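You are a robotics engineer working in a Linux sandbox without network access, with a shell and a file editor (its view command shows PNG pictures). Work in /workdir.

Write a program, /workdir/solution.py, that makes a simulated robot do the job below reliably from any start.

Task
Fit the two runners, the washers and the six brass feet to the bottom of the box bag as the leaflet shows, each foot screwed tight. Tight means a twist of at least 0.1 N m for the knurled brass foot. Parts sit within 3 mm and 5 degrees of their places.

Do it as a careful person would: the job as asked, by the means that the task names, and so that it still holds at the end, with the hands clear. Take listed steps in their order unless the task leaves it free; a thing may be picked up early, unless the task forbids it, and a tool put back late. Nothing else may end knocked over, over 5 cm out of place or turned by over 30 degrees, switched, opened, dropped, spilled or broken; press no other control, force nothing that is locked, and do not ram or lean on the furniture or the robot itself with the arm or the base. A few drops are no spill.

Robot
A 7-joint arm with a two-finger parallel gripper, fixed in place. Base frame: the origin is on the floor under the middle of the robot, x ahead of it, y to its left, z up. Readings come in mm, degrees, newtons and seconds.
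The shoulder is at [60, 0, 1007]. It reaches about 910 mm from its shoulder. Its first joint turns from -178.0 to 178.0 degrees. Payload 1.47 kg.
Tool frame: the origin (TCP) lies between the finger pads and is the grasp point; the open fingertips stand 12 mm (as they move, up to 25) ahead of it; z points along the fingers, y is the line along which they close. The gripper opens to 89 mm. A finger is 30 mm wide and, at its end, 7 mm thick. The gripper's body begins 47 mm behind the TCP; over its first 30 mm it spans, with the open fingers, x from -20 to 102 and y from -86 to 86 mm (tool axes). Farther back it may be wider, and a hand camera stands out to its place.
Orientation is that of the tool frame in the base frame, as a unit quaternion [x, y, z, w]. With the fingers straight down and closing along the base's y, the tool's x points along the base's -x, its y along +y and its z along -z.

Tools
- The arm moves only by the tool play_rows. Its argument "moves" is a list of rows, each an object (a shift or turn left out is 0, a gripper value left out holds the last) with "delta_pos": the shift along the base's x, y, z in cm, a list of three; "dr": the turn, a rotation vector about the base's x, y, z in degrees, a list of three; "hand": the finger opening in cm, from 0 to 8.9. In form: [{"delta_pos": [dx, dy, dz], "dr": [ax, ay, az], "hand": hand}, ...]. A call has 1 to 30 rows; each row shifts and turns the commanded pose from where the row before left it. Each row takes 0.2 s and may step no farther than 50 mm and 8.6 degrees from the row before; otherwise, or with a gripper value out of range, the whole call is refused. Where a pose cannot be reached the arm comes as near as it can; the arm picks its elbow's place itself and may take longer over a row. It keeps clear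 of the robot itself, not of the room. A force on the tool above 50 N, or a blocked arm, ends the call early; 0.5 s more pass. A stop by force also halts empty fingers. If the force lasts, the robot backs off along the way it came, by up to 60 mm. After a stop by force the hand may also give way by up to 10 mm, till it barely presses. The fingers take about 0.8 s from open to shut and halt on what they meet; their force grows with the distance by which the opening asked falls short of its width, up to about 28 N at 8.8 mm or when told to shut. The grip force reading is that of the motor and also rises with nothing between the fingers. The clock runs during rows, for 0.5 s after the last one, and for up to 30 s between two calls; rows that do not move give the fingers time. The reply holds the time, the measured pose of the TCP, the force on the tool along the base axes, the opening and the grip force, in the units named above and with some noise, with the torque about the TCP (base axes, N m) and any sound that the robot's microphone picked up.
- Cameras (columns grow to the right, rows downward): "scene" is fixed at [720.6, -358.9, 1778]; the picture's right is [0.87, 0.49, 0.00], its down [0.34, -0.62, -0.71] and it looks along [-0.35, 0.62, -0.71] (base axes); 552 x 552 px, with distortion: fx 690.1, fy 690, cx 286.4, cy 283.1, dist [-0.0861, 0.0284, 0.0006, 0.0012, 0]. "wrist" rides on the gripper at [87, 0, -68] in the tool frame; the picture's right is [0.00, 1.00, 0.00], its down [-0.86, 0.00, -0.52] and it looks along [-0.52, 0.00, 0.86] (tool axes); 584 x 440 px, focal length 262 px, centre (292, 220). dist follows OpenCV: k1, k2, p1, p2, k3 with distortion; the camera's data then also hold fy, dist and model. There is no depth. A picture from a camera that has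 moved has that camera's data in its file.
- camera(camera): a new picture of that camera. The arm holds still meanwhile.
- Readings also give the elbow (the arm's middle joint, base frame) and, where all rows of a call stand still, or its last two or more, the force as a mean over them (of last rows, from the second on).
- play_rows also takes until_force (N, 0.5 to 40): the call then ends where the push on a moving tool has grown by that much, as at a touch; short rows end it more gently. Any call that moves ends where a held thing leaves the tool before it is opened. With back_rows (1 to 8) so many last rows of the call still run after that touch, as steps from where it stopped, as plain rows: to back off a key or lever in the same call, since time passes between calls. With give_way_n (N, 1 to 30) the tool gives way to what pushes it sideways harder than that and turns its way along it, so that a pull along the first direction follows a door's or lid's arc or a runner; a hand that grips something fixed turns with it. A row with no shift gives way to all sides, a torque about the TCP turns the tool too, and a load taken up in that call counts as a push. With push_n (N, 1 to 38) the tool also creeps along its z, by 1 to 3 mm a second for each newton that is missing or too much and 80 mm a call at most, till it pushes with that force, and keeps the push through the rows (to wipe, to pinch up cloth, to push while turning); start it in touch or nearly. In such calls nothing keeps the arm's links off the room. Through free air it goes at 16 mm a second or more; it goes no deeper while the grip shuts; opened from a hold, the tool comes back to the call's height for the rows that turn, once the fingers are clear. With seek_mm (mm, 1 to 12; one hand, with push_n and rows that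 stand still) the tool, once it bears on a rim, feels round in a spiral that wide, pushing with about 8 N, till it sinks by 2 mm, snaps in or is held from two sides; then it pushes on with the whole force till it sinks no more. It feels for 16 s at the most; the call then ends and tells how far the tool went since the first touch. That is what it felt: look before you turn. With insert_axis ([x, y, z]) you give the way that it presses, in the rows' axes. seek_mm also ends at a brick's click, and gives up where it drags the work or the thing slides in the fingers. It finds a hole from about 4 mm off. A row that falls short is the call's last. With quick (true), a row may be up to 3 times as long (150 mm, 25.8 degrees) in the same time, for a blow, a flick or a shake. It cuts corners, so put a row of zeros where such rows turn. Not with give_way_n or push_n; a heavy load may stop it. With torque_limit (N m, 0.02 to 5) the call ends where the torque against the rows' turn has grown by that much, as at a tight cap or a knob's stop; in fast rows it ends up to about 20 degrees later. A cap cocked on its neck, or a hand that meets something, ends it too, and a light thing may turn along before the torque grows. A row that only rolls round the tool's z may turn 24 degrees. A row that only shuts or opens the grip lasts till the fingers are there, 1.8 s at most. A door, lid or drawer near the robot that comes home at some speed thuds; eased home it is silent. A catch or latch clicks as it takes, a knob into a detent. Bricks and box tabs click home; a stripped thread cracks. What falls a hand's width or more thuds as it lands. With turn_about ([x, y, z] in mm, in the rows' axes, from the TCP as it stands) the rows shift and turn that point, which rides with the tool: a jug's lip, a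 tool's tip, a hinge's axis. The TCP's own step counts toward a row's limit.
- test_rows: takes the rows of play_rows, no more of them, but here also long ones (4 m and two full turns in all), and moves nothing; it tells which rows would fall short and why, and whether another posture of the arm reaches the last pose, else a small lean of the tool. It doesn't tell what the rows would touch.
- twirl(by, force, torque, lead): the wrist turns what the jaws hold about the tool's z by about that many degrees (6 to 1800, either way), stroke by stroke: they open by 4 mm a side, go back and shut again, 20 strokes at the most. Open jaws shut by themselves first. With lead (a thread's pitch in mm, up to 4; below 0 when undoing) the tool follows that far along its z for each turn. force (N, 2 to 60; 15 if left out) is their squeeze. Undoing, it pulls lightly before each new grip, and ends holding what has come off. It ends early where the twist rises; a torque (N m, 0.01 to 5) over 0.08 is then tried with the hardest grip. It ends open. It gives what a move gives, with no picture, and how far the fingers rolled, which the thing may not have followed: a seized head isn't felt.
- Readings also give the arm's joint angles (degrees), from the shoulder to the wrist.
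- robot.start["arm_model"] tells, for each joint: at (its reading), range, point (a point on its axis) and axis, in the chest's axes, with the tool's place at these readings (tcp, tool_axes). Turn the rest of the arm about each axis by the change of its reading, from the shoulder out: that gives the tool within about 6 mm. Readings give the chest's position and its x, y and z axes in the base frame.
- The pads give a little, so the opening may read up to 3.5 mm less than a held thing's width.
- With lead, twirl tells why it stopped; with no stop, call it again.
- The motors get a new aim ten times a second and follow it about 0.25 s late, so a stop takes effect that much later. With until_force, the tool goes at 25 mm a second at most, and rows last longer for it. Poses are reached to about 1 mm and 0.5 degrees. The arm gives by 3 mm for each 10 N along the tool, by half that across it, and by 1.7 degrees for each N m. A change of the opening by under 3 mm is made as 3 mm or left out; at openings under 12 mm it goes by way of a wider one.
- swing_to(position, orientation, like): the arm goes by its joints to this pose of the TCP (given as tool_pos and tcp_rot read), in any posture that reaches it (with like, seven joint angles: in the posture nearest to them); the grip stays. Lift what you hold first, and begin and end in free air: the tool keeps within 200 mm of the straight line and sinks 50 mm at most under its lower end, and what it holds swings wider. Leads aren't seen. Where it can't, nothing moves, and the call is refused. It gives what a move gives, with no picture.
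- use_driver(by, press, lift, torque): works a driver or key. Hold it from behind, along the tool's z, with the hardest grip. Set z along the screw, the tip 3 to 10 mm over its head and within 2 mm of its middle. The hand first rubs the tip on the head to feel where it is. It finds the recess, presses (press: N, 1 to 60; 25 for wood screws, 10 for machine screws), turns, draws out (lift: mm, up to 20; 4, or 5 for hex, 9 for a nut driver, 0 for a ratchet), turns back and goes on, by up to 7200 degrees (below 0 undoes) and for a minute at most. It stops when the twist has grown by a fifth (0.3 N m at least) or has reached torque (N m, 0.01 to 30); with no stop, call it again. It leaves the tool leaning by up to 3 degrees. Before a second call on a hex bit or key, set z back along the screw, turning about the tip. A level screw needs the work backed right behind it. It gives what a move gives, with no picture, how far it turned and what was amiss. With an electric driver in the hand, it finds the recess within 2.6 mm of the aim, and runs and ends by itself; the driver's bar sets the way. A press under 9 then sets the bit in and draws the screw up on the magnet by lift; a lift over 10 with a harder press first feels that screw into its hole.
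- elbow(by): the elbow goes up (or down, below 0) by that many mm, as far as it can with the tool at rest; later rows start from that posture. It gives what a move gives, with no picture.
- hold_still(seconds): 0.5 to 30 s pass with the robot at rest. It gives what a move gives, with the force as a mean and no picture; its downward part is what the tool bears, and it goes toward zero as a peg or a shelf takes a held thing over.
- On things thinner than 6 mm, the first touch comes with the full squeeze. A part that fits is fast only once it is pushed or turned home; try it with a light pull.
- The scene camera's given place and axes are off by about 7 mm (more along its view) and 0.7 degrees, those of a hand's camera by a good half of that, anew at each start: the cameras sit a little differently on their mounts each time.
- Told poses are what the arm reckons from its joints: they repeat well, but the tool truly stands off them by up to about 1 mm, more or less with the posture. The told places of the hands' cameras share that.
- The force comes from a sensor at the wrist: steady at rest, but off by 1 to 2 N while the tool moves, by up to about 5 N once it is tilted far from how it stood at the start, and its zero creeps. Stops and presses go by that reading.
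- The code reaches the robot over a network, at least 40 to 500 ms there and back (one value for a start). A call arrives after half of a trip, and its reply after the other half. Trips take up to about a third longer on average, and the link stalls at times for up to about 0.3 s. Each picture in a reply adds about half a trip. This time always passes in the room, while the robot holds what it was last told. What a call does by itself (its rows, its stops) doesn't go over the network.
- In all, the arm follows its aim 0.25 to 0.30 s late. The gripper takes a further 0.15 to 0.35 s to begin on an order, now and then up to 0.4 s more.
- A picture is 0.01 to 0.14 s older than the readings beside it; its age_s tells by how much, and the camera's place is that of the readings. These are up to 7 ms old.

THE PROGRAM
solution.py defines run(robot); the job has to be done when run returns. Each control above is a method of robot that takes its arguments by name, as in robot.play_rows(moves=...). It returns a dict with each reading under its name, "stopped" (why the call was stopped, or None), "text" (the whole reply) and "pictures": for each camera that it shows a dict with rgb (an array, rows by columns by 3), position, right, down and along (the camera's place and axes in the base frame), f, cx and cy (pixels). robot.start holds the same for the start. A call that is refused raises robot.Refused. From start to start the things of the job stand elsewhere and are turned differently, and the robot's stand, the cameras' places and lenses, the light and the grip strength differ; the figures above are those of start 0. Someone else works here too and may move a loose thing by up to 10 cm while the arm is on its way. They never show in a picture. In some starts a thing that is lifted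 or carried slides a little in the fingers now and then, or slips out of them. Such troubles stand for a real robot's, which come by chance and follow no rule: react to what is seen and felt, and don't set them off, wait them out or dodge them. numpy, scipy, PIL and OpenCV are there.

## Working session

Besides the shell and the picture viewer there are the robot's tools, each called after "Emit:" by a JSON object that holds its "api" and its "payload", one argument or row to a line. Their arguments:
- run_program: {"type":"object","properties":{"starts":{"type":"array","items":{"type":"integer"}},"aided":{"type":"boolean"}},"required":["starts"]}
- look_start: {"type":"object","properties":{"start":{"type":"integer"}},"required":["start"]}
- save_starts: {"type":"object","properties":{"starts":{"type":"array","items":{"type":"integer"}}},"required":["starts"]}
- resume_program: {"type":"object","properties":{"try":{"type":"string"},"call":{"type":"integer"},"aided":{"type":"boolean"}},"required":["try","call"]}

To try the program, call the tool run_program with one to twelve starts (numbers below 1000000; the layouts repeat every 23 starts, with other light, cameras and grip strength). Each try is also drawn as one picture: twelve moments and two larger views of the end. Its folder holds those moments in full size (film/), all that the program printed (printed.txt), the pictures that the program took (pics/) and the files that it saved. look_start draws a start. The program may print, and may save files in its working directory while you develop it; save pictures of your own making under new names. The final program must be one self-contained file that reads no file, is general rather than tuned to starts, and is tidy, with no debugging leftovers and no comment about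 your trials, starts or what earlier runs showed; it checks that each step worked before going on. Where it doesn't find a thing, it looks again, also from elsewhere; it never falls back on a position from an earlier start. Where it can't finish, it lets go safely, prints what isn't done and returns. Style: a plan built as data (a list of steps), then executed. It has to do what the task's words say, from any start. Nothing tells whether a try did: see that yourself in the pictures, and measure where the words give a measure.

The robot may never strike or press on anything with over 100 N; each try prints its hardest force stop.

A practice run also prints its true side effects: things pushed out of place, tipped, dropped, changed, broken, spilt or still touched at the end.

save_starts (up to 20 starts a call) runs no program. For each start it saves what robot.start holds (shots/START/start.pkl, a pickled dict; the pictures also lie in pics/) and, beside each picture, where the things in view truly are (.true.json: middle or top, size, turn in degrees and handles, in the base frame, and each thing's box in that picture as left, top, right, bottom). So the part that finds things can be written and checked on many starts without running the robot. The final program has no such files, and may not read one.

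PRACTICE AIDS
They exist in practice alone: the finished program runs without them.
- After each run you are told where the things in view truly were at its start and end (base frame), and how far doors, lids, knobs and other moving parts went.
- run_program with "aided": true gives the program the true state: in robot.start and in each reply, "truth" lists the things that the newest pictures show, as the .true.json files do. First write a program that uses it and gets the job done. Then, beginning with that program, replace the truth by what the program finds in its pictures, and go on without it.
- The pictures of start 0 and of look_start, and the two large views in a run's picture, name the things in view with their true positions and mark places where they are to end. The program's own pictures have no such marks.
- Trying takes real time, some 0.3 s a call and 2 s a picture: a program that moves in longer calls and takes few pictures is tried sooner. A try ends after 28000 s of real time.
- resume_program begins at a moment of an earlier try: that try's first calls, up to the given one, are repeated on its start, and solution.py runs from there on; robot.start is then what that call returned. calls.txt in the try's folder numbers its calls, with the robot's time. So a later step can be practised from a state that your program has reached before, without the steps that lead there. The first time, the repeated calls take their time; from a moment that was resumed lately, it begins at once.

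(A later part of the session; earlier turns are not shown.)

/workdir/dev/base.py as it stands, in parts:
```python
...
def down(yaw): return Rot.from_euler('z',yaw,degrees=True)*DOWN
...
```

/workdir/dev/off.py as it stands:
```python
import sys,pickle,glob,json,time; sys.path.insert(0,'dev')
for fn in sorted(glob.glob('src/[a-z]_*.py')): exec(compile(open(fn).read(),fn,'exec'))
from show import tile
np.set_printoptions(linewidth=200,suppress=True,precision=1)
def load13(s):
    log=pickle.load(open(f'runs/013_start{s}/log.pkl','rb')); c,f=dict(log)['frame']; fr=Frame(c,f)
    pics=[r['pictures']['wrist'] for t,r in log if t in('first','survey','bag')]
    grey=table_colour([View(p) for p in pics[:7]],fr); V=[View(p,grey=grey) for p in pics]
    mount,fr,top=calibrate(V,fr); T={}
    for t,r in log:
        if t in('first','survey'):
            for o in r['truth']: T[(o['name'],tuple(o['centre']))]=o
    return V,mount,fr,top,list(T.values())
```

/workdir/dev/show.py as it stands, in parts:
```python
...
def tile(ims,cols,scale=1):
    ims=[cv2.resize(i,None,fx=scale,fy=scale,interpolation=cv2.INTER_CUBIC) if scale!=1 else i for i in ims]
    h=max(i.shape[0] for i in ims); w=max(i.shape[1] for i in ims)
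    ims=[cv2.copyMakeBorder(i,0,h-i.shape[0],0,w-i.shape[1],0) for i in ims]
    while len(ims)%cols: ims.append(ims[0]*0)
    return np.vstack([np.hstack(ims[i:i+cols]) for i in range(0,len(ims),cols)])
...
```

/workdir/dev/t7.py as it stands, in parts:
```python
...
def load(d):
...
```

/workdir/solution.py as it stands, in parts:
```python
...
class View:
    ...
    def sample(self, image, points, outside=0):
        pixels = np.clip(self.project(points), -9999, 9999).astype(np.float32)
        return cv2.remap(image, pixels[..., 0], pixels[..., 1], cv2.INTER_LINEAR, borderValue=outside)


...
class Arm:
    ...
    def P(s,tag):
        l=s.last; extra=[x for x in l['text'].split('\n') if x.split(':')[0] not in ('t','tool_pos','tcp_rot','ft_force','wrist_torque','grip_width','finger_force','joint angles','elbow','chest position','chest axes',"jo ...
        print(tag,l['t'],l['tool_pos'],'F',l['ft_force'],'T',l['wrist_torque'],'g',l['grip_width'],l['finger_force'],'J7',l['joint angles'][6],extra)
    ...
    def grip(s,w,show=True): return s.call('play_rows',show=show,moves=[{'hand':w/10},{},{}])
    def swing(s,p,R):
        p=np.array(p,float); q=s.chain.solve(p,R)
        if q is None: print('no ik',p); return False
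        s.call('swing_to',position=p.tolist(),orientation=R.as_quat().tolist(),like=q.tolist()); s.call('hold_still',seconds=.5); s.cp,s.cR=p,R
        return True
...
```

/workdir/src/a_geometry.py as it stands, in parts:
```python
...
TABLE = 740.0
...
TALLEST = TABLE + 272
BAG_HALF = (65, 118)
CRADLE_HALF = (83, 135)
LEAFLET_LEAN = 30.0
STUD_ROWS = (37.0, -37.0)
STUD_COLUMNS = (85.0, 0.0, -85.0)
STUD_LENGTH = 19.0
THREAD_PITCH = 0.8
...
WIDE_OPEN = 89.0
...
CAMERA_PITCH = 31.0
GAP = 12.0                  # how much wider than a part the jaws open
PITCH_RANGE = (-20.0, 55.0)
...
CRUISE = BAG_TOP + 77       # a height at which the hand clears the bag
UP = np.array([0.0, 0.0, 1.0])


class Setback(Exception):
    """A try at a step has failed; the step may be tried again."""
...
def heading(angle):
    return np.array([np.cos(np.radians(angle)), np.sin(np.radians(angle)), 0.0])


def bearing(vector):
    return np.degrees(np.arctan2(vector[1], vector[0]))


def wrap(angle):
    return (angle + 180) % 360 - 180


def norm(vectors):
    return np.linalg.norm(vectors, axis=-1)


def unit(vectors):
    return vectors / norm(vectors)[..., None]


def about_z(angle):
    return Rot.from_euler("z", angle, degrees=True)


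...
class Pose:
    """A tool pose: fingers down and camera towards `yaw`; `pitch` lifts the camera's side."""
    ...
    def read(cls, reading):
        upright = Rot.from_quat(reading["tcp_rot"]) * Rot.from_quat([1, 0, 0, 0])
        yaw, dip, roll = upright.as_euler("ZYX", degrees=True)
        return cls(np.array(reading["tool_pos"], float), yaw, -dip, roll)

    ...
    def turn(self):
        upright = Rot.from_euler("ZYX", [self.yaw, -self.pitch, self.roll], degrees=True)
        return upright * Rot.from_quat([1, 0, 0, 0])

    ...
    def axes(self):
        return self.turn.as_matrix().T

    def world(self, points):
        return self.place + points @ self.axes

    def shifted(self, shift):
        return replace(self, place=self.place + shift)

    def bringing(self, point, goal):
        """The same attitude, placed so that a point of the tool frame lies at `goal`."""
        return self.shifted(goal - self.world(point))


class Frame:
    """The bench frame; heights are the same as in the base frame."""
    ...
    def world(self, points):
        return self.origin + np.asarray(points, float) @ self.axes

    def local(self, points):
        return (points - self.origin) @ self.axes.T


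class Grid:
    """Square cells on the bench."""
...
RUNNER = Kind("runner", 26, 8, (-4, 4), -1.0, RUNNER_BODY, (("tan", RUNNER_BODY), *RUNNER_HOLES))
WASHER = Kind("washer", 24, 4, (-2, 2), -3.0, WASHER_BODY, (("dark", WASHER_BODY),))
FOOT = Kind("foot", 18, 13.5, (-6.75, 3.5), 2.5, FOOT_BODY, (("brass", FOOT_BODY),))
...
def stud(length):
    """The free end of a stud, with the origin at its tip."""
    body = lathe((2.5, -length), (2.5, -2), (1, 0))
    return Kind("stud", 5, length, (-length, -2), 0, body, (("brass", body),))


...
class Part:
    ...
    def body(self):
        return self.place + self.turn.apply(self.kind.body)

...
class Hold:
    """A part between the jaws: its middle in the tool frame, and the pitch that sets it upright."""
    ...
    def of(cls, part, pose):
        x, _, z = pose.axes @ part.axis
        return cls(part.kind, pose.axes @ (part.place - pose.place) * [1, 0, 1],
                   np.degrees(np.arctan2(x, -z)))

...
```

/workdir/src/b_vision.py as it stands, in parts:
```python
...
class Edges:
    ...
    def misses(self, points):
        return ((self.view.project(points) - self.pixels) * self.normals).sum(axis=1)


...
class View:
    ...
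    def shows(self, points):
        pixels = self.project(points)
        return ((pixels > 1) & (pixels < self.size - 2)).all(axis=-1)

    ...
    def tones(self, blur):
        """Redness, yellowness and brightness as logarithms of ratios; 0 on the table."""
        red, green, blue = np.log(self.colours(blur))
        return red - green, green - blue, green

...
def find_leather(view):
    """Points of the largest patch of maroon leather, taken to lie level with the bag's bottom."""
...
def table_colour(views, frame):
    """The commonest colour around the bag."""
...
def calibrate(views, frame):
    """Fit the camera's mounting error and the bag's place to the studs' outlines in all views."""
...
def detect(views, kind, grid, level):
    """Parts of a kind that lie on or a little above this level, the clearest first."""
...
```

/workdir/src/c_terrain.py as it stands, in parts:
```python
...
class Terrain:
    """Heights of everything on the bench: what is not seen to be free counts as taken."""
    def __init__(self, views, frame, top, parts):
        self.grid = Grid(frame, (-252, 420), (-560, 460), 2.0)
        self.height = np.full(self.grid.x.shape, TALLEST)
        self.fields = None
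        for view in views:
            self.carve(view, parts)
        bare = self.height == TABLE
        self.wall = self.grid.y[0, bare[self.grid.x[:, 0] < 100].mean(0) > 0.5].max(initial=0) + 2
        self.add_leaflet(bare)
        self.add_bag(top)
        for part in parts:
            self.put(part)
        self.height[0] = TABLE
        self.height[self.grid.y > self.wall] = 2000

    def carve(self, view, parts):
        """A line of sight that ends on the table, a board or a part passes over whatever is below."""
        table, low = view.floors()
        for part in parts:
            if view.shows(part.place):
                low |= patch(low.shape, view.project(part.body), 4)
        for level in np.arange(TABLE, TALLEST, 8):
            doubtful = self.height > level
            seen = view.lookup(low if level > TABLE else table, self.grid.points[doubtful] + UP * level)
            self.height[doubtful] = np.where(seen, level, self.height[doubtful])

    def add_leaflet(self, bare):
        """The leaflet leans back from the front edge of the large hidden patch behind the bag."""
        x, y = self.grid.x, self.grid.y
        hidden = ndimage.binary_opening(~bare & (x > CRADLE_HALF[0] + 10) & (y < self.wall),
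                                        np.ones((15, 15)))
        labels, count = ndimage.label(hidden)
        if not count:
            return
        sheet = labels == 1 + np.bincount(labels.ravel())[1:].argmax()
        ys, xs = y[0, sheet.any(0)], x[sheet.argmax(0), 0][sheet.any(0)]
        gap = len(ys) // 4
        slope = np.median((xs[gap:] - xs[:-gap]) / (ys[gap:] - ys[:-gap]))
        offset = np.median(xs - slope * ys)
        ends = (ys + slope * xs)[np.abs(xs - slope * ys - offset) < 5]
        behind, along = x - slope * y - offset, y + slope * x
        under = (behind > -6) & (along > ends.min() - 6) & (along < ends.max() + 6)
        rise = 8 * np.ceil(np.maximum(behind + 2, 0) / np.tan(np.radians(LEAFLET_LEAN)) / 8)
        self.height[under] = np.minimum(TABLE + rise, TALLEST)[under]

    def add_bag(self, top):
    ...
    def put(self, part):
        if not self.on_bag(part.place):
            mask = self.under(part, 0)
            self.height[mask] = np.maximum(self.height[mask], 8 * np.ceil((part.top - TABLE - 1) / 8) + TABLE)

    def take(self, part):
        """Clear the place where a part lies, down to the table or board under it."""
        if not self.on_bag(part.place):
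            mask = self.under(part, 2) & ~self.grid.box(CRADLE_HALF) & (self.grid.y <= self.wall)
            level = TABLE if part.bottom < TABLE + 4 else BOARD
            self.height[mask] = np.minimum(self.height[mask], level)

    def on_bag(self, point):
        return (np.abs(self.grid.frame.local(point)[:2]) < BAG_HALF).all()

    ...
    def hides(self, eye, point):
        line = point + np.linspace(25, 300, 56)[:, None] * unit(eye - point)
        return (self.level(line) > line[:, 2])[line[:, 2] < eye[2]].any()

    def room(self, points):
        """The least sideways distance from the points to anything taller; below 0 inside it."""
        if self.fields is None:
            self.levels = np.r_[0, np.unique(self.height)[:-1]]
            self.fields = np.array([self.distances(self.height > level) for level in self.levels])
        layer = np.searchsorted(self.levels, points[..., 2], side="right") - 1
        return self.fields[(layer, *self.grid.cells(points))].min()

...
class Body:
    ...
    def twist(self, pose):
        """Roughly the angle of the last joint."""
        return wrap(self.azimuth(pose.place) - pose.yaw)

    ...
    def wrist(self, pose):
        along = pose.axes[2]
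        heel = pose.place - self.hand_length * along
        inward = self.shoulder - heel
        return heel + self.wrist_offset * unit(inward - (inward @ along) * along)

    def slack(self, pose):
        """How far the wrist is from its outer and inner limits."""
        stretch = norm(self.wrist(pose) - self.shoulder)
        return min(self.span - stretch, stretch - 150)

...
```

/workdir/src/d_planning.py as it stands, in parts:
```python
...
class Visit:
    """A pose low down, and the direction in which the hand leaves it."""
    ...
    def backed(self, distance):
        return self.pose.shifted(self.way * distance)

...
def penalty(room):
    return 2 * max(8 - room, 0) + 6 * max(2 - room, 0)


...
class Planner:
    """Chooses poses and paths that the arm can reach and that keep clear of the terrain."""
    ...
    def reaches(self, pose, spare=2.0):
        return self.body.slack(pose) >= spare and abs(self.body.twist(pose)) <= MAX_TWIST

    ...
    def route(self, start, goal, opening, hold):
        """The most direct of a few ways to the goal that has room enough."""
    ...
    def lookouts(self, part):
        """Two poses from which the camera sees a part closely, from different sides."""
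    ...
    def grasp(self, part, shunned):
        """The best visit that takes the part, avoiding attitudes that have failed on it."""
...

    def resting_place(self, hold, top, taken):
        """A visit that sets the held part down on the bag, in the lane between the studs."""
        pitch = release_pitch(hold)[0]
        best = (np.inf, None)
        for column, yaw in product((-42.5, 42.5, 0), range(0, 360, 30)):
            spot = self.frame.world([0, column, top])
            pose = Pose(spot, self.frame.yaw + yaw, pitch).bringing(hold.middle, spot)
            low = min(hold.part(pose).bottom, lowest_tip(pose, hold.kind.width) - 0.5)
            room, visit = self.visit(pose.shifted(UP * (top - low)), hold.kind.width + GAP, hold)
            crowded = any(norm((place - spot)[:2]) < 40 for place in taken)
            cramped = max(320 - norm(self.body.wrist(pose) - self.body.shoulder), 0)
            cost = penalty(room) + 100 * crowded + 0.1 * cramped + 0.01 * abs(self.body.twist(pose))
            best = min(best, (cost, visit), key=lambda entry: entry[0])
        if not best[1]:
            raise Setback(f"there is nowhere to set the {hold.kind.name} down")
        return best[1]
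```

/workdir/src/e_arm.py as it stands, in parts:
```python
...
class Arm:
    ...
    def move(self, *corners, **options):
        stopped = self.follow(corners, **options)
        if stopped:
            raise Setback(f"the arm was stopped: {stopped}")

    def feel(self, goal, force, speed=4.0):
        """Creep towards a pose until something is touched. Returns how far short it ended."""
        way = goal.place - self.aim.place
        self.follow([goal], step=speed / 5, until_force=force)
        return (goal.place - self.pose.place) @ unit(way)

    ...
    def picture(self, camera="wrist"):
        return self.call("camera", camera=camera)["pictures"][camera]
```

```bash
cd /workdir && python3 - <<'E'
p='src/c_terrain.py'; s=open(p).read()
old=s[s.index("        bare = self.height == TABLE\n"):s.index("    def carve(")]
new='''        self.edge = self.find_edge(views)
        self.add_leaflet()
        self.add_bag(top)
        self.height[(self.grid.y > self.edge - 8) | (self.grid.x == self.grid.x.min())] = TABLE
        self.height[self.grid.y > self.edge + WALL_GAP] = 2000
        for part in parts:
            self.put(part)

    def find_edge(self, views):
        """The table's edge by the wall: a step into shadow that runs all along the bench."""
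        strip = Grid(self.grid.frame, (-240, 100), (200, 460), 2.0)
        steps = []
        for view in views:
            light = view.sample(view.tones(1.0)[2], strip.points + UP * TABLE)
            shown = view.shows(strip.points + UP * TABLE)
            steps.append(np.ma.array(light[:, 2:] - light[:, :-2], mask=~(shown[:, 2:] & shown[:, :-2])))
        return strip.y[0, 1 + np.ma.median(np.ma.vstack(steps), axis=0).argmin()]

'''
s=s.replace(old,new)
s=s.replace("def add_leaflet(self, bare):","def add_leaflet(self):").replace("~bare & (x > CRADLE_HALF[0] + 10) & (y < self.wall),","(self.height > TABLE) & (x > CRADLE_HALF[0] + 10) & (y < self.edge),")
s=s.replace(" & (self.grid.y <= self.wall)"," & (self.grid.y <= self.edge)")
open(p,'w').write(s)
p='src/a_geometry.py'; s=open(p).read()
s=s.replace("LEAFLET_LEAN = 30.0\n","LEAFLET_LEAN = 30.0\nWALL_GAP = 22.0\n")
open(p,'w').write(s)
E
cat > src/f_job.py <<'E'
# ---------------------------------------------------------------------------------------------
# The job

class Job:
    """The actions of which the plan is made, and what has been learnt on the way."""

    def __init__(self, robot):
        self.arm = Arm(robot)
        self.mount, self.grey = np.zeros(6), np.full(3, 120.0)
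        self.frame = self.top = self.planner = None
        self.stock = None       # the loose parts, if they are known
        self.hold = None        # the part between the jaws
        self.way = None         # the way out, while the hand is low down
        self.misses = []        # (place, pose) of the tries that came to nothing
        self.surveys = 0

    # Moving about

    def look(self):
        return View(self.arm.picture(), self.mount, self.grey)

    def leave(self):
        """Come back up the way the hand went down."""
        if self.way is not None:
            self.arm.move(Visit(self.arm.aim, self.way).gate)
            self.way = None

    def go(self, pose):
        self.leave()
        self.arm.move(*self.planner.route(self.arm.aim, pose, round(self.arm.width), self.hold))

    def enter(self, visit, short):
        """Go in along a visit's way until `short` of its pose."""
        self.go(visit.gate)
        self.way = visit.way
        self.arm.move(visit.backed(short), step=12)

    def within_reach(self, pose):
        inward = unit((self.arm.body.shoulder - pose.place) * [1, 1, 0])
        while self.arm.body.slack(pose) < 15 and (self.arm.body.shoulder - pose.place) @ inward > 400:
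            pose = pose.shifted(10 * inward)
        return pose

    # Finding things

    def hover(self, spot):
        """Look straight down on a spot from high up."""
        azimuth = self.arm.body.azimuth(spot)
        self.arm.swing(self.within_reach(
            Pose(spot * [1, 1, 0] - 70 * heading(azimuth) + UP * LOOKOUT, azimuth, CAMERA_PITCH)))
        return find_leather(self.look())

    def sightings(self):
        """Patches of leather: in the fixed camera's picture, then on a sweep over the bench."""
        yield max((find_leather(View(picture)) for picture in (self.arm.picture("scene"), self.arm.picture())),
                  key=len)
        for azimuth in (0, -35, 35):
            yield self.hover(self.arm.body.shoulder + 450 * heading(azimuth))

    def find_bag(self):
        """Set up the bench frame from the outline of the bag."""
        self.arm.move(self.arm.aim.shifted(UP * max(LOOKOUT - self.arm.aim.place[2], 0)))
        for leather in self.sightings():
            if len(leather) < 500:
                continue
            leather = self.hover(leather.mean(axis=0))
            if len(leather) < 500:
                continue
            middle, sides, angle = cv2.minAreaRect(leather[:, :2].astype(np.float32))
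            if np.allclose(np.sort(sides), np.multiply(BAG_HALF, 2), atol=45):
                azimuth = self.arm.body.azimuth(np.r_[middle, 0])
                across = angle + (90 if sides[0] > sides[1] else 0)
                self.frame = Frame(middle, azimuth + (across - azimuth + 90) % 180 - 90)
                return
        raise Setback("the bag is not seen")

    def tour(self, stations):
        """Pictures from poses in the bench frame that are above everything."""
        pictures = []
        for *place, yaw, pitch in stations:
            self.arm.move(self.within_reach(Pose(self.frame.world(place), self.frame.yaw + yaw, pitch)))
            pictures.append(self.arm.picture())
        return pictures

    def overview(self):
        """Pictures of the whole bench, from other places each time."""
        shift = 30 * heading(135 * self.surveys) * (self.surveys > 0)
        self.surveys += 1
        return self.tour([(*(place + shift), 0, CAMERA_PITCH) for place in OVERVIEW])

    def get_bearings(self):
        """Find the bag, calibrate the hand's camera on its studs and map the bench."""
        self.find_bag()
        far = self.overview()
        self.grey = table_colour([View(picture) for picture in far], self.frame)
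        views = [View(picture, grey=self.grey) for picture in far + self.tour(STUD_VIEWS)]
        self.mount, self.frame, self.top = calibrate(views, self.frame)
        self.map(views[:len(far)])

    def map(self, views):
        bench = Grid(self.frame, (-300, 280), (-440, 380), 1.5)
        parts = [adjust(part, views, 5 * np.eye(3))[0]
                 for kind in STACK for part in detect(views, kind, bench, TABLE)]
        self.planner = Planner(self.arm.body, Terrain(views, self.frame, self.top, parts))
        bag = Grid(self.frame, (-130, 130), (-190, 190), 1.5)
        parts += [part for kind in STACK for part in detect(views, kind, bag, self.top)]
        self.stock = [part for part in parts if not self.on_stud(part)]

    def on_stud(self, part):
        studs = [self.frame.world([*seat, 0]) for seat in product(STUD_ROWS, STUD_COLUMNS)]
        return norm((studs - part.place)[:, :2]).min() < 5

    def choose(self, kind):
        """The loose part to take next: one on the bag, or else the nearest to the robot."""
        if self.stock is None or not any(part.kind is kind for part in self.stock):
            self.go(Pose(self.frame.world([-100, 0, OVERVIEW[0][2]]), self.frame.yaw, CAMERA_PITCH))
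            self.arm.grip(WIDE_OPEN)
            self.map([View(picture, self.mount, self.grey) for picture in self.overview()])
        parts = [part for part in self.stock if part.kind is kind]
        if not parts:
            raise Setback(f"no loose {kind.name} is seen")
        return min(parts, key=lambda part: (len(self.missed(part)), not self.planner.terrain.on_bag(part.place),
                                            self.frame.local(part.place)[0]))

    def missed(self, part):
        return [pose for place, pose in self.misses if norm(place - part.place) < 12]

    # Taking and setting down

    def pick(self, kind):
        """Take a loose part and lift it clear."""
        arm = self.arm
        rough = self.choose(kind)
        shunned = [pose for pose in self.missed(rough) if pose]
        stock, self.stock = self.stock, None
        self.misses.append((rough.place, None))
        self.planner.terrain.take(rough)
        self.leave()
        arm.grip(kind.width + GAP)
        views = []
        for pose in self.planner.lookouts(rough):
            self.go(pose)
            views.append(self.look())
        part = locate(rough, views)
        if not part:
            raise Setback(f"the {kind.name} is not where it was seen")
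        visit = self.planner.grasp(part, shunned)
        self.enter(visit, 30)
        part, visit = self.last_look(part, visit, views)
        self.misses[-1] = (rough.place, visit.pose)
        arm.move(visit.backed(18), step=12)
        short = arm.feel(visit.pose, 5, speed=10)
        if short > 3:
            raise Setback(f"the fingers met something {short:.0f} mm above the {kind.name}")
        arm.grip(0)
        if abs(arm.width - kind.width) > 3:
            raise Setback(f"the jaws shut to {arm.width:.0f} mm instead of on the {kind.name}")
        self.hold = Hold.of(part, arm.pose)
        self.leave()
        self.check_grip()
        self.misses.pop()
        self.stock = [other for other in stock if other is not rough]

    def last_look(self, part, visit, views):
        """Make sure that the part is still there, and correct the grasp by what is seen."""
        view = self.look()
        if self.planner.terrain.hides(view.place, part.place):
            return part, visit
        fit, error, _ = adjust(part, [view], 2 * np.eye(3)[:2], 2 * UP * (part.kind is RUNNER), slacks=(6, 1))
        shift = fit.place - part.place
        if error > 1.2 or norm(shift) > 4:
            raise Setback(f"the {part.kind.name} has moved")
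        return fit, Visit(visit.pose.shifted(shift), visit.way)

    def check_grip(self):
        if abs(self.arm.width - self.hold.kind.width) > 4:
            kind, self.hold = self.hold.kind, None
            raise Setback(f"the {kind.name} has slipped out of the fingers")

    def let_go(self):
        self.arm.grip(self.hold.kind.width + GAP)
        self.hold = None

    def set_down(self):
        """Put the held part on the bag, between the studs, from where it can be taken squarely."""
        taken = [part.place for part in self.stock or ()]
        visit = self.planner.resting_place(self.hold, self.top, taken)
        self.enter(visit, 10)
        self.check_grip()
        self.arm.feel(visit.backed(-3), 2.5, speed=5)
        part = self.hold.part(self.arm.pose)
        self.let_go()
        self.leave()
        if self.stock is not None:
            self.stock.append(Part(part.kind, part.place, about_z(bearing(part.turn.apply([1, 0, 0])))))

    # Fitting

    def seat(self, kind, spot):
        """A part as it is to end up."""
        below = sum(other.height for other in STACK[:STACK.index(kind)])
        return Part(kind, self.frame.world([*spot, self.top + below + kind.height / 2]),
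                    about_z(self.frame.yaw + 90))

    def ready(self, hold):
        """Whether a part is held so that it can go on a stud."""
        if hold.kind is FOOT:
            return abs(hold.lean) < 3 and abs(hold.middle[0]) < 1.5
        return PITCH_RANGE[0] <= hold.lean <= PITCH_RANGE[1]

    def aim_at(self, seat):
        """Hover over a seat, see how the part lies in the jaws and line it up with the stud."""
        arm, kind = self.arm, seat.kind
        visit = self.planner.fitting(self.hold, seat)
        tip = Part(stud(7), seat.place * [1, 1, 0] + UP * (self.top + STUD_LENGTH))
        self.enter(visit, tip.place[2] - seat.bottom + 22)
        self.check_grip()
        view = self.look()
        x, y, z = arm.pose.axes
        expected = self.hold.part(arm.pose)
        held, error, _ = adjust(expected, [view], [2 * x, 0.5 * y, z], [3 * y], slacks=(8, 1))
        tips = [replace(tip, place=tip.place + self.frame.axes[1] * along)
                for along in (STUD_COLUMNS if kind is RUNNER else [0])]
        fits = [adjust(tip, [view], 2 * np.eye(3)[:2], slacks=(5, 1)) for tip in tips]
        shifts = [fit.place - tip.place for tip, (fit, miss, _) in zip(tips, fits) if miss < 1.2]
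        if error > 1.2 or not shifts:
            raise Setback(f"the {kind.name} or its stud is not seen as expected")
        self.hold = Hold.of(held, arm.pose)
        way = (seat.place + np.median(shifts, axis=0) - held.place)
        return replace(arm.aim, pitch=self.hold.lean if kind is RUNNER else arm.aim.pitch).shifted(way)

    def lower(self, seat):
        """Put the held part on its stud, as far as it goes by itself."""
        arm, kind = self.arm, seat.kind
        goal = self.aim_at(seat)
        entry = self.top + STUD_LENGTH - seat.bottom
        arm.move(goal.shifted(UP * (entry + 7)), step=12)
        short = arm.feel(goal.shifted(UP * -2), 3, speed=6) - 2
        self.check_grip()
        if short > entry - (1.0 if kind is FOOT else 2.5):
            raise Setback(f"the {kind.name} does not go on its stud")

    def tighten(self):
        """Screw down the foot that is between the jaws."""
        self.hold = None
        for _ in range(5):
            if self.arm.act("twirl", by=1800, lead=THREAD_PITCH, torque=TORQUE):
                return
        raise Setback("the foot does not get tight")

    def fit(self, kind, spot):
        seat = self.seat(kind, spot)
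        for _ in range(4):
            if not self.hold:
                self.pick(kind)
            if self.ready(self.hold):
                break
            self.set_down()
        else:
            raise Setback(f"the {kind.name} cannot be taken squarely")
        self.lower(seat)
        if kind is FOOT:
            self.tighten()
        else:
            self.let_go()
        self.leave()

    def withdraw(self):
        self.go(Pose(self.frame.world([-100, 0, OVERVIEW[0][2]]), self.frame.yaw))

    def recover(self):
        """After a setback: free the fingers unless they hold a part, and come up."""
        if self.hold:
            self.check_grip()
        elif self.arm.width < 15:
            self.arm.grip(FOOT.width + GAP)
        elif self.arm.reading["finger_force"] > 10:
            self.arm.grip(min(self.arm.width + GAP, WIDE_OPEN))
        self.leave()


@dataclass(frozen=True)
class Step:
    title: str
    action: object
    arguments: tuple = ()


def make_plan():
    rows = dict(zip(("far", "near"), STUD_ROWS))
    columns = dict(zip(("left", "middle", "right"), STUD_COLUMNS))
    plan = [Step("find the bag and the parts", Job.get_bearings)]
    plan += [Step(f"lay the {row} runner", Job.fit, (RUNNER, (rows[row], 0))) for row in rows]
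    for kind, verb in ((WASHER, "put on"), (FOOT, "screw on")):
        plan += [Step(f"{verb} the {row} {column} {kind.name}", Job.fit, (kind, (rows[row], columns[column])))
                 for row, column in product(rows, columns)]
    return plan + [Step("withdraw the hand", Job.withdraw)]


def attempt(job, step):
    """Carry out a step, trying again after setbacks. Returns whether it was done."""
    for again in range(TRIES):
        try:
            if again:
                job.recover()
            step.action(job, *step.arguments)
            return True
        except Setback as setback:
            print(f"{step.title}: {setback}")
    return False


def run(robot):
    job, plan = Job(robot), make_plan()
    for number, step in enumerate(plan):
        if not attempt(job, step):
            print("Not done:", "; ".join(step.title for step in plan[number:]))
            return
    print("The runners, washers and feet are fitted.")
E
python3 - <<'E'
p='/workdir/src/a_geometry.py'; s=open(p).read()
s=s.replace('''UP = np.array([0.0, 0.0, 1.0])
''','''LOOKOUT = TALLEST + 108     # a height at which the arm may swing about
TORQUE = 0.15               # N m
TRIES = 6
UP = np.array([0.0, 0.0, 1.0])

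# Places in the bench frame from which the whole bench is seen, and poses close to the studs.
OVERVIEW = [np.array([x, y, TALLEST + 48]) for x, y in
            ((-210, 0), (-210, 190), (30, 190), (80, 0), (30, -250), (-210, -250), (-100, -60))]
STUD_VIEWS = [(-60, 0, CRUISE, 0, 0), (0, 0, CRUISE - 10, -90, 0), (-30, 0, CRUISE - 10, 0, CAMERA_PITCH),
              (0, 0, CRUISE - 10, 90, 0)]
''')
open(p,'w').write(s)
p='/workdir/src/d_planning.py'; s=open(p).read()
s=s.replace('''    def resting_place(''','''    def fitting(self, hold, seat):
        """A visit that brings the held part straight down to its seat."""
        turns = (90, -90) if hold.kind is RUNNER else range(-180, 180, 15)
        poses = [Pose(seat.place, self.frame.yaw + turn, 0 if hold.kind is FOOT else hold.lean)
                 .bringing(hold.middle, seat.place) for turn in turns]
        visits = [Visit(pose, UP) for pose in poses if self.reaches(pose) and self.reaches(Visit(pose, UP).gate)]
        if not visits:
            raise Setback(f"the {hold.kind.name}'s stud cannot be reached")

        def cost(visit):
            cramped = max(320 - norm(self.body.wrist(visit.pose) - self.body.shoulder), 0)
            return (penalty(self.room([visit.backed(20)], hold.kind.width + GAP)) + 0.1 * cramped
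                    + 0.03 * abs(self.body.twist(visit.pose)))

        return min(visits, key=cost)

    def resting_place(''')
open(p,'w').write(s)
E
cat > dev/hook.py <<'E'


# ---- development hook
import pickle, traceback, time as _time
LOG = []
def _note(*a): print(' '.join(np.array2string(np.asarray(x,float),precision=1,suppress_small=True,max_line_width=200) if isinstance(x,(np.ndarray,list,float)) else str(x) for x in a), file=_F, flush=True)
_F = open('trace.txt','w')
_call = Arm.call
def _logged(self, name, **k):
    r = _call(self, name, **k); n = len(LOG)+1
    keep = {x: r[x] for x in r if x not in ('pictures',)}
    if name == 'camera': keep['picture'] = r['pictures'][k['camera']]
    LOG.append((name, k, keep))
    if name != 'camera' and (r['stopped'] or name != 'play_rows' or 'sound' in r['text'] or 'until_force' in k):
        _note(' ', n, name, f"t{r['t']:.0f}", np.array(r['tool_pos']), 'F', np.array(r['ft_force']), 'g', r['grip_width'], r['stopped'], [x for x in r['text'].split('\n') if 'sound' in x or 'rolled' in x].__repr__())
    return r
Arm.call = _logged
def _truth(part):
    T = [o for n,k,r in LOG[-12:] for o in (r.get('truth') or []) if part.kind.name in o['name'] and 'rest' not in o['name']][::-1]
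    T = [o for o in (LOG[-1][2].get('truth') or []) if part.kind.name in o['name'] and 'rest' not in o['name']]
    if not T: return ''
    o = min(T, key=lambda o: norm(o['centre']-part.place)); return f"true-est {np.round(o['centre']-part.place,1)} tilt {o['tilt']}"
_adjust, _depth = adjust, [0]
def adjust(part, views, *a, **k):
    r = _adjust(part, views, *a, **k)
    caller = traceback.extract_stack(limit=3); who = caller[1].name if not caller[1].name.startswith('<') else caller[0].name
    if who not in ('detect','locate','map'): _note('   ', len(LOG), who, part.kind.name, 'shift', r[0].place-part.place, f'tilt {r[0].tilt:.1f} err {r[1]:.2f}', _truth(r[0]))
    return r
_locate = locate
def locate(part, views):
    r = _locate(part, views)
    _note('   ', len(LOG), 'locate', part.kind.name, part.place, *(['None'] if r is None else ['shift', r.place-part.place, f'tilt {r.tilt:.0f}', _truth(r)]))
    return r
_grasp = Planner.grasp
def _g(self, part, sh):
    v = _grasp(self, part, sh); h = Hold.of(part, v.pose)
    _note('    grasp', self.frame.local(part.place), f'yaw {wrap(v.pose.yaw-self.frame.yaw):.0f} p {v.pose.pitch} r {v.pose.roll} room {self.visit(v.pose,part.kind.width+GAP)[0]:.0f} slack {self.body.slack(v.pose):.0f}', h.middle, f'lean {h.lean:.0f}')
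    return v
Planner.grasp = _g
_map = Job.map
def _m(self, views):
    _map(self, views); _note('    map', len(LOG), [sum(p.kind is k for p in self.stock) for k in STACK].__repr__(), 'edge', self.planner.terrain.edge, 'top', self.top, self.mount)
Job.map = _m
_attempt = attempt
def attempt(job, step):
    _note('#', len(LOG), step.title); LOG_JOB[:] = [job]
    return _attempt(job, step)
LOG_JOB = []
_init = Setback.__init__
def _si(self, m): _note('  !!', len(LOG), m); _init(self, m)
Setback.__init__ = _si
_run = run
def run(robot):
    t0 = _time.time()
    try: _run(robot)
    finally:
        j = LOG_JOB[0]
        _note('real', round(_time.time()-t0), 'calls', len(LOG), 't', j.arm.reading['t'])
        pickle.dump(dict(log=LOG, mount=j.mount, grey=j.grey, top=j.top, frame=j.frame and (j.frame.origin, j.frame.yaw)), open('log.pkl','wb'))
E
cat > build.sh <<'E'
#!/bin/sh
cat src/[a-z]_*.py > solution.py
[ "$1" = final ] || cat dev/hook.py >> solution.py
python3 -m py_compile solution.py
E
chmod +x build.sh && ./build.sh && python3 dev/t16.py 1 7 10 12
```

```text
1 foot [ 80. 170.] yaw60 p0 r0 z21 x0 room5 sl54 [818, 858] 0.4s
1 foot [106. -89.] yaw30 p-5 r0 z22 x-11 room5 sl85 [858, 879] 4.5s
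1 foot [144. -24.] yaw45 p0 r0 z21 x0 room5 sl69 [839, 839] 0.3s
7 runner [-145.   39.] yaw97 p0 r-7 z18 x-0 room12 sl233 [830, 851] 0.1s
7 foot [ 79. 293.] yaw30 p38 r-7 z23 x-11 room3 sl6 NOLOOK 1.9s
10 runner [-134.   -4.] yaw103 p0 r-13 z21 x-0 room9 sl239 [830, 830] 0.3s
10 foot [   9. -311.] yaw-90 p0 r0 z21 x0 room5 sl99 [818, 818] 0.6s
12 runner [-144.   13.] yaw84 p0 r-7 z18 x0 room11 sl216 [851, 851] 0.2s
12 foot [123. 301.] yaw45 p30 r0 z24 x-6 room9 sl4 NOLOOK 1.3s
```

Emit:
{"api": "run_program", "payload": {
  "starts": [2],
  "aided": true
}}

```text
start 2: the program ran to its end; ended at 224 s after 124 calls; force stops 0; side effects: feet washer3 is still touched; picture: runs/014_start2/film.png
truly, at the start (base frame, mm): tan leather runner middle [453.0, 206.0, 759.0], turned -103.0 degrees; tan leather runner middle [507.0, 193.0, 759.0], turned -103.0 degrees; black washer middle [526.0, 369.0, 758.0], turned -80.0 degrees; black washer middle [585.0, 379.0, 758.0], turned -80.0 degrees; black washer middle [644.0, 390.0, 758.0], turned -80.0 degrees; black washer middle [549.0, -20.0, 758.0], turned -90.0 degrees; black washer middle [609.0, -20.0, 758.0], turned -90.0 degrees; black washer middle [669.0, -20.0, 758.0], turned -90.0 degrees; knurled brass foot middle [702.0, 400.0, 747.0], turned 27.0 degrees; knurled brass foot middle [793.0, 361.0, 747.0], turned 52.0 degrees; knurled brass foot middle [481.0, -102.0, 747.0], turned -20.0 degrees; knurled brass foot middle [533.0, 52.0, 747.0], turned -130.0 degrees; knurled brass foot middle [550.0, -134.0, 747.0], turned -46.0 degrees; runner rest middle [480.0, 200.0, 747.0], turned -103.0 degrees; red tint bottle middle [484.0, -194.0, 782.0], turned -94.0 degrees; upturned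 box bag middle [651.0, 175.0, 816.0], turned -90.0 degrees
truly, at the end (base frame, mm): tan leather runner middle [691.0, 174.0, 867.0], turned -90.0 degrees; tan leather runner middle [617.0, 175.0, 867.0], turned -90.0 degrees; black washer middle [695.0, 261.0, 881.0], turned -82.0 degrees; black washer middle [585.0, 379.0, 758.0], turned -80.0 degrees; black washer middle [644.0, 390.0, 758.0], turned -80.0 degrees; black washer middle [609.0, 72.0, 918.0], turned -90.0 degrees; black washer middle [609.0, -20.0, 758.0], turned -90.0 degrees; black washer middle [669.0, -20.0, 758.0], turned -90.0 degrees; knurled brass foot middle [702.0, 400.0, 747.0], turned 27.0 degrees; knurled brass foot middle [793.0, 361.0, 747.0], turned 52.0 degrees; knurled brass foot middle [481.0, -102.0, 747.0], turned -20.0 degrees; knurled brass foot middle [550.0, -134.0, 747.0], turned -46.0 degrees; upturned box bag middle [651.0, 175.0, 816.0], turned -90.0 degrees; fittings board middle [609.0, -47.0, 751.0], turned -90.0 degrees; runner rest middle [480.0, 200.0, 747.0], turned -103.0 degrees; leaflet middle [902.0, 74.0, 873.0], turned -87.0 degrees
put on the far left washer: the washer is not where it was seen
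put on the far middle washer: the arm was stopped: it fell short
put on the far middle washer: the arm was stopped: it fell short
put on the far middle washer: the arm was stopped: it fell short
put on the far middle washer: the arm was stopped: it fell short
put on the far middle washer: the arm was stopped: it fell short
put on the far middle washer: the arm was stopped: it fell short
Not done: put on the far middle washer; put on the far right washer; put on the near left washer; put on the near middle washer; put on the near right washer; screw on the far left foot; screw on the far middle foot; screw on the far right foot; screw on the near left foot; screw on the near middle foot; screw on the near right foot; withdraw the hand
```

```bash
cd /workdir && cut -c1-200 runs/014_start2/trace.txt
```

```text
# 0 find the bag and the parts
  4 swing_to t6 [ 589.7  159.1 1119.5] F [ 0.3  0.1 -0.2] g 89. None []
  5 hold_still t7 [ 589.6  159.2 1119.8] F [ 0.2  0.  -0.2] g 89. None []
    map 28 [2, 7, 6] edge 328. top 862.7 [-0.2 -2.2 -2.5 -0.5  0.  -0.3]
# 28 lay the far runner
    33 locate runner [452.6 206.1 758.6] shift [-0.1 -0.4 -0.2] tilt 0 true-est [0.5 0.3 0.6] tilt 0
    grasp [-201.3   30.8  758.4] yaw 77 p 0 r 0 room 12 slack 218 [ 0.  0. 20.] lean 0
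    36 last_look runner shift [-0.3 -0.1  0. ] tilt 0.0 err 0.43 true-est [0.9 0.4 0.6] tilt 0
  38 play_rows t66 [452.6 206.4 778.2] F [0.2 0.  0.2] g 38.1 None []
    43 aim_at runner shift [0.1 0.4 0.2] tilt 0.2 err 0.49 true-est [0.1 0.  0.2] tilt 0
    43 aim_at stud shift [ 0.1 -0.2  0. ] tilt 0.0 err 0.52 
    43 aim_at stud shift [0. 0. 0.] tilt 0.0 err inf 
    43 aim_at stud shift [0. 0. 0.] tilt 0.0 err inf 
  45 play_rows t81 [691.  174.7 888.3] F [-0.7 -0.3  2.7] g 25.9 stopped in row 23: the force on the tool changed by as much as was asked; the commanded pose now lies on the row's line, as far along a
# 47 lay the near runner
    52 locate runner [507.  193.3 758.6] shift [-0.2 -0.5 -0.4] tilt 0 true-est [0.2 0.2 0.8] tilt 0
    grasp [-147.    18.   758.2] yaw 77 p 0 r 0 room 7 slack 238 [ 0.  0. 20.] lean 0
    55 last_look runner shift [-0. -0.  0.] tilt 0.0 err 0.49 true-est [0.3 0.2 0.8] tilt 0
  57 play_rows t105 [506.9 192.4 778.3] F [0.2 0.2 0.2] g 38.4 None []
    62 aim_at runner shift [-0.3  0.4  0.6] tilt 0.1 err 0.42 true-est [-0.1 -0.2  0.3] tilt 0
    62 aim_at stud shift [0.  0.1 0. ] tilt 0.0 err 0.46 
    62 aim_at stud shift [0. 0. 0.] tilt 0.0 err inf 
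    62 aim_at stud shift [0. 0. 0.] tilt 0.0 err inf 
  64 play_rows t120 [616.6 173.6 888.1] F [ 0.2  0.4 -0.3] g 25.9 stopped in row 22: the force on the tool changed by as much as was asked; the commanded pose now lies on the row's line, as far along 
# 66 put on the far left washer
    71 locate washer [496.2 285.  754.8] None
  !! 71 the washer is not where it was seen
    map 87 [0, 6, 6] edge 328. top 862.7 [-0.2 -2.2 -2.5 -0.5  0.  -0.3]
    92 locate washer [525.9 369.2 757. ] shift [-0.  -0.5 -0.2] tilt 0 true-est [0.1 0.3 1.2] tilt 0
    grasp [-127.9  193.9  756.8] yaw 45 p 0 r 0 room 12 slack 130 [ 0.  0. 20.] lean -0
    95 last_look washer shift [-0.4 -0.2  0. ] tilt 0.0 err 0.29 true-est [0.5 0.5 1.2] tilt 0
  97 play_rows t178 [524.9 368.6 776.6] F [ 0.2  0.1 -0.3] g 35.8 None []
    102 aim_at washer shift [-0.3 -0.2 -0.2] tilt 0.3 err 0.73 true-est [0.4 0.9 1. ] tilt 0
    102 aim_at stud shift [3. 1. 0.] tilt 0.0 err 0.50 
  104 play_rows t192 [694.1 261.  899.7] F [0.3 0.2 0.1] g 23. stopped in row 13: the force on the tool changed by as much as was asked; the commanded pose now lies on the row's line, as far along as 
# 106 put on the far middle washer
    111 locate washer [549.  -20.  757.1] shift [-0.5 -0.3  0. ] tilt 0 true-est [0.6 0.3 0.9] tilt 0
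    grasp [-105.2 -195.1  757.1] yaw 0 p 0 r 0 room 12 slack 236 [ 0.  0. 20.] lean 0
    114 last_look washer shift [-0.1 -0.1  0. ] tilt 0.0 err 0.27 true-est [0.7 0.4 0.9] tilt 0
  116 play_rows t214 [548.3 -20.7 777. ] F [0.2 0.1 0.3] g 35.8 None []
  !! 119 the arm was stopped: it fell short
  !! 120 the arm was stopped: it fell short
  !! 121 the arm was stopped: it fell short
  !! 122 the arm was stopped: it fell short
  !! 123 the arm was stopped: it fell short
  !! 124 the arm was stopped: it fell short
real 175 calls 124 t 224.1
```

```bash
cd /workdir && cat > dev/lg.py <<'E'
import pickle,sys,numpy as np
d=pickle.load(open(f'runs/{sys.argv[1]}/log.pkl','rb'))
for i in range(int(sys.argv[2]),int(sys.argv[3])+1):
    n,k,r=d['log'][i-1]
    if n=='camera': print(i,'camera'); continue
    m=k.get('moves',[]); dp=np.sum([x.get('delta_pos',[0,0,0]) for x in m],axis=0)*10 if m else ''; dr=np.sum([x.get('dr',[0,0,0]) for x in m],axis=0) if m else ''
    ex=[x[:230] for x in r['text'].split('\n') if x.split(':')[0] not in ('t','tool_pos','tcp_rot','ft_force','wrist_torque','grip_width','finger_force','joint angles','elbow','chest position','chest axes',"joints allow a turn about the tool's z of")]
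    print(i,n,len(m),np.round(dp,1) if m else k,np.round(dr) if m else '','->',r['tool_pos'],'F',r['ft_force'],'g',r['grip_width'],r['finger_force'],np.round(r['joint angles']).astype(int).tolist(),*ex)
E
python3 dev/lg.py 014_start2 112 121; python3 dev/lg.py 014_start2 103 106; python3 dev/lg.py 014_start2 45 45 | cut -c1-600; python3 - <<'E'
import pickle
d=pickle.load(open('/workdir/runs/014_start2/log.pkl','rb')); print(d['log'][44][2]['stopped'])
E
cat > dev/pic.py <<'E'
import pickle,sys,cv2,numpy as np
sys.path.insert(0,'dev'); from show import tile
d=pickle.load(open(f'runs/{sys.argv[1]}/log.pkl','rb')); cols=int(sys.argv[2]); crop=sys.argv[3]; ims=[]
for n in sys.argv[4:]:
    im=np.ascontiguousarray(d['log'][int(n)-1][2]['picture']['rgb'][...,::-1])
    if crop=='c': im=cv2.resize(im[130:330,192:392],None,fx=2.5,fy=2.5,interpolation=cv2.INTER_CUBIC)
    cv2.putText(im,n,(5,20),0,.6,(0,255,255),2); ims.append(im)
cv2.imwrite('dev/v.png',tile(ims,cols))
E
python3 dev/pic.py 014_start2 3 f 43 102 95
```

```text
112 play_rows 8 [ 97.2  57.8 111. ] [ 0. 31.  0.] -> [548.4, -20.3, 939.5] F [0.3, 0.3, -0.1] g 35.8 0.1 [-147, -57, 102, 76, -124, -88, 142] mean force: [0.39, 0.47, 0.82]
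113 play_rows 15 [   0.     0.  -132.9] [0. 0. 0.] -> [548.3, -20.6, 806.9] F [0.2, 0.5, 0.1] g 35.8 0.1 [-146, -64, 110, 87, -118, -73, 136] mean force: [0.11, 0.28, -0.13]
114 camera
115 play_rows 5 [ -0.1  -0.1 -12. ] [ 0.  0. -0.] -> [548.3, -20.5, 794.5] F [0.2, 0.5, 0.2] g 35.8 0.1 [-146, -65, 111, 88, -117, -72, 136] mean force: [0.3, 0.29, 0.2]
116 play_rows 13 [  0.   0. -18.] [0. 0. 0.] -> [548.3, -20.7, 777.0] F [0.2, 0.1, 0.3] g 35.8 0.1 [-146, -67, 112, 88, -116, -71, 135] mean force: [0.25, 0.16, 0.22]
117 play_rows 3 [0 0 0] [0 0 0] -> [548.4, -20.7, 777.0] F [0.3, 0.1, 0.3] g 24.0 27.9 [-146, -67, 112, 88, -116, -71, 135] mean force: [0.24, 0.2, 0.33]
118 play_rows 8 [  0.    0.  162.9] [0. 0. 0.] -> [548.0, -20.6, 940.1] F [0.6, 0.3, 0.0] g 24.0 28.6 [-147, -57, 102, 76, -125, -88, 142] mean force: [0.39, 0.31, 0.57]
119 play_rows 10 [142.4 195.    0. ] [0. 0. 0.] -> [605.1, 60.1, 938.9] F [0.4, 0.4, -0.3] g 24.0 27.7 [-165, -65, 132, 27, -137, -95, 175] out of reach, approached as far as the arm can: row 3 (row 3: joint 6, 7 at its end (1 is at the shoulder); short by 5.0 mm and 0.0 degrees)
120 play_rows 8 [ 85.7 114.6   1.1] [0. 0. 0.] -> [606.0, 61.7, 938.6] F [0.4, 0.1, 0.2] g 24.0 27.8 [-166, -66, 131, 26, -136, -96, 175] out of reach, approached as far as the arm can: row 1 (row 1: joint 6, 7 at its end (1 is at the shoulder); short by 26.0 mm and 0.0 degrees)
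121 play_rows 8 [ 84.8 113.    1.4] [0. 0. 0.] -> [606.6, 64.6, 938.5] F [0.5, 0.3, 0.3] g 24.0 27.4 [-165, -66, 130, 27, -136, -95, 175] out of reach, approached as far as the arm can: row 1 (row 1: joint 6, 7 at its end (1 is at the shoulder); short by 26.0 mm and 0.0 degrees)
103 play_rows 5 [  3.2   1.6 -15.3] [0. 0. 0.] -> [693.6, 260.8, 910.9] F [0.4, 0.2, 0.1] g 23.7 27.8 [-140, -55, 141, 51, 31, 82, -19] mean force: [0.42, 0.1, 0.09]
104 play_rows 20 [  0.   0. -20.] [0. 0. 0.] -> [694.1, 261.0, 899.7] F [0.3, 0.2, 0.1] g 23.0 27.9 [-139, -56, 141, 53, 32, 80, -20] stopped in row 13: the force on the tool changed by as much as was asked; the commanded pose now lies on the row's line, as far along as the tool got
105 play_rows 3 [0 0 0] [0 0 0] -> [694.2, 261.0, 899.8] F [0.4, 0.2, 0.1] g 35.8 0.0 [-139, -56, 141, 53, 32, 80, -20] mean force: [0.35, 0.21, 0.11]
106 play_rows 5 [ 0.   0.  40.3] [0. 0. 0.] -> [694.2, 261.0, 939.9] F [0.1, 0.0, -0.1] g 35.8 0.1 [-142, -56, 140, 45, 32, 87, -18] mean force: [0.02, 0.32, 0.3]
45 play_rows 27 [  0.1   0.2 -28.1] [ 0.  0. -0.] -> [691.0, 174.7, 888.3] F [-0.7, -0.3, 2.7] g 25.9 27.8 [-17, 56, 58, 68, -46, 79, -53] stopped in row 23: the force on the tool changed by as much as was asked; the commanded pose now lies on the row's line, as far along as the tool got
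stopped in row 23: the force on the tool changed by as much as was asked; the commanded pose now lies on the row's line, as far along as the tool got
```

```bash
cd /workdir && cat > dev/jt.py <<'E'
import pickle,sys,numpy as np
d=pickle.load(open(f'runs/{sys.argv[1]}/log.pkl','rb')); last=None
for i,(n,k,r) in enumerate(d['log'][int(sys.argv[2]):int(sys.argv[3])],int(sys.argv[2])+1):
    if n=='camera': continue
    q=np.array(r['joint angles'])
    if last is None or np.abs(q-last)[[0,2,4]].max()>12:
        print(i,n[:5],np.round(r['tool_pos']).astype(int),np.round(q).astype(int),np.round(r['elbow']).astype(int)); last=q
E
python3 dev/jt.py 014_start2 0 120; python3 -c "
import pickle;d=pickle.load(open('/workdir/shots/2/start.pkl','rb'));print(d['arm_model']['range'])"
```

```text
1 play_ [ 390   29 1120] [  75  -45  -42  116  -29  100 -143] [  48 -184 1240]
4 swing [ 590  159 1120] [ 19  -8  -2 113   0  44   0] [  70    1 1304]
7 play_ [ 444  175 1060] [ 14 -32  14 142  -9  42  33] [ -53  -15 1282]
9 play_ [ 444  366 1060] [ 10  -7  40 116 -25  51  63] [  59   34 1303]
11 play_ [ 684  366 1060] [ 15  35  31  68 -42  60  52] [ 250   79 1223]
13 play_ [ 734  174 1061] [-10  26  34  83 -31  49  33] [ 228    1 1253]
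15 play_ [ 684  -75 1060] [-40   9  34 105  -2  36  -6] [ 146  -34 1290]
17 play_ [ 444  -74 1059] [-26 -41  10 148  22  44 -28] [ -73   75 1262]
19 play_ [ 554  114 1061] [-30 -21  42 129  12  37   6] [  19   64 1295]
21 play_ [594 174 940] [-22  27  49  96 -22  68  32] [ 225  -25 1253]
23 play_ [654 174 929] [ -6  35  31  80 -18  70 116] [ 265    6 1222]
25 play_ [624 176 931] [-20  13  40 121 -44  25  53] [ 172   -5 1283]
27 play_ [654 175 929] [-22  45  58  78 -38  77 -53] [ 288  -42 1194]
30 play_ [354 264 830] [-100    7  146  154  -72   27  109] [  90    2 1303]
32 play_ [465 120 936] [-100   26  122  137  -34   52   43] [  87 -111 1282]
34 play_ [452 205 939] [-63  31 100 124 -34  66 -23] [ 170 -103 1264]
35 play_ [452 206 808] [-44  33  73 131 -44  47 -18] [ 218  -82 1246]
40 play_ [452 206 940] [-64  29 100 124 -31  66 -25] [ 165  -97 1268]
41 play_ [692 176 940] [-15  54  60  62 -44  86 -55] [ 316  -22 1158]
49 play_ [410 251 831] [-106    1  143  148  -71   20  103] [ 101   28 1301]
51 play_ [409 136 831] [-119   14  134  160  -91   17  100] [  75  -51 1300]
53 play_ [507 192 940] [-52  30  86 114 -33  67 -29] [ 194  -87 1258]
54 play_ [507 193 808] [-39  39  67 121 -47  52 -21] [ 245  -87 1223]
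59 play_ [507 193 940] [-52  29  86 114 -32  67 -30] [ 192  -83 1261]
60 play_ [617 175 940] [-32  44  70  89 -42  77 -47] [ 269  -72 1207]
68 play_ [457 368 827] [  0  26  51 124 -78  42 107] [ 220   40 1255]
72 play_ [ 553  175 1060] [  4 -12  18 125 -12  38  30] [  46   15 1304]
76 play_ [ 422  386 1060] [  3  -7  51 115 -24  53  66] [  56   40 1302]
78 play_ [ 663  386 1060] [ 12  35  40  70 -48  64  57] [ 251   75 1223]
80 play_ [ 712  196 1060] [-17  25  46  88 -38  49  40] [ 221  -10 1257]
82 play_ [ 662  -53 1060] [-52   4  47 110   0  36  -6] [ 125  -21 1297]
84 play_ [ 422  -54 1059] [-20 -46   7 151  17  46 -22] [-104   66 1246]
86 play_ [ 532  136 1061] [-24 -24  39 131  10  38  10] [   0   63 1292]
89 play_ [427 428 828] [-68 -38 122 123  10  20  55] [  27  204 1221]
91 play_ [428 311 829] [-59 -28 108 144   8   8  49] [  25  156 1258]
93 play_ [526 369 941] [-110  -31  139   87   21   70  -20] [ 156  162 1238]
100 play_ [691 260 939] [-142  -54  142   47   31   86  -19] [ 285  138 1144]
108 play_ [509  63 830] [-115  -13  111  145  -82  -12   86] [ 140   56 1288]
110 play_ [451 -78 829] [-125  -18   92  154  -81  -32   60] [ 157   46 1285]
112 play_ [548 -20 940] [-147  -57  102   76 -124  -88  142] [ 299   96 1156]
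119 play_ [605  60 939] [-165  -65  132   27 -137  -95  175] [ 342   33 1097]
[[-175.0, 175.0], [-116.0, 118.0], [-175.0, 175.0], [-3.0, 181.0], [-175.0, 175.0], [-95.0, 178.0], [-175.0, 175.0]]
```

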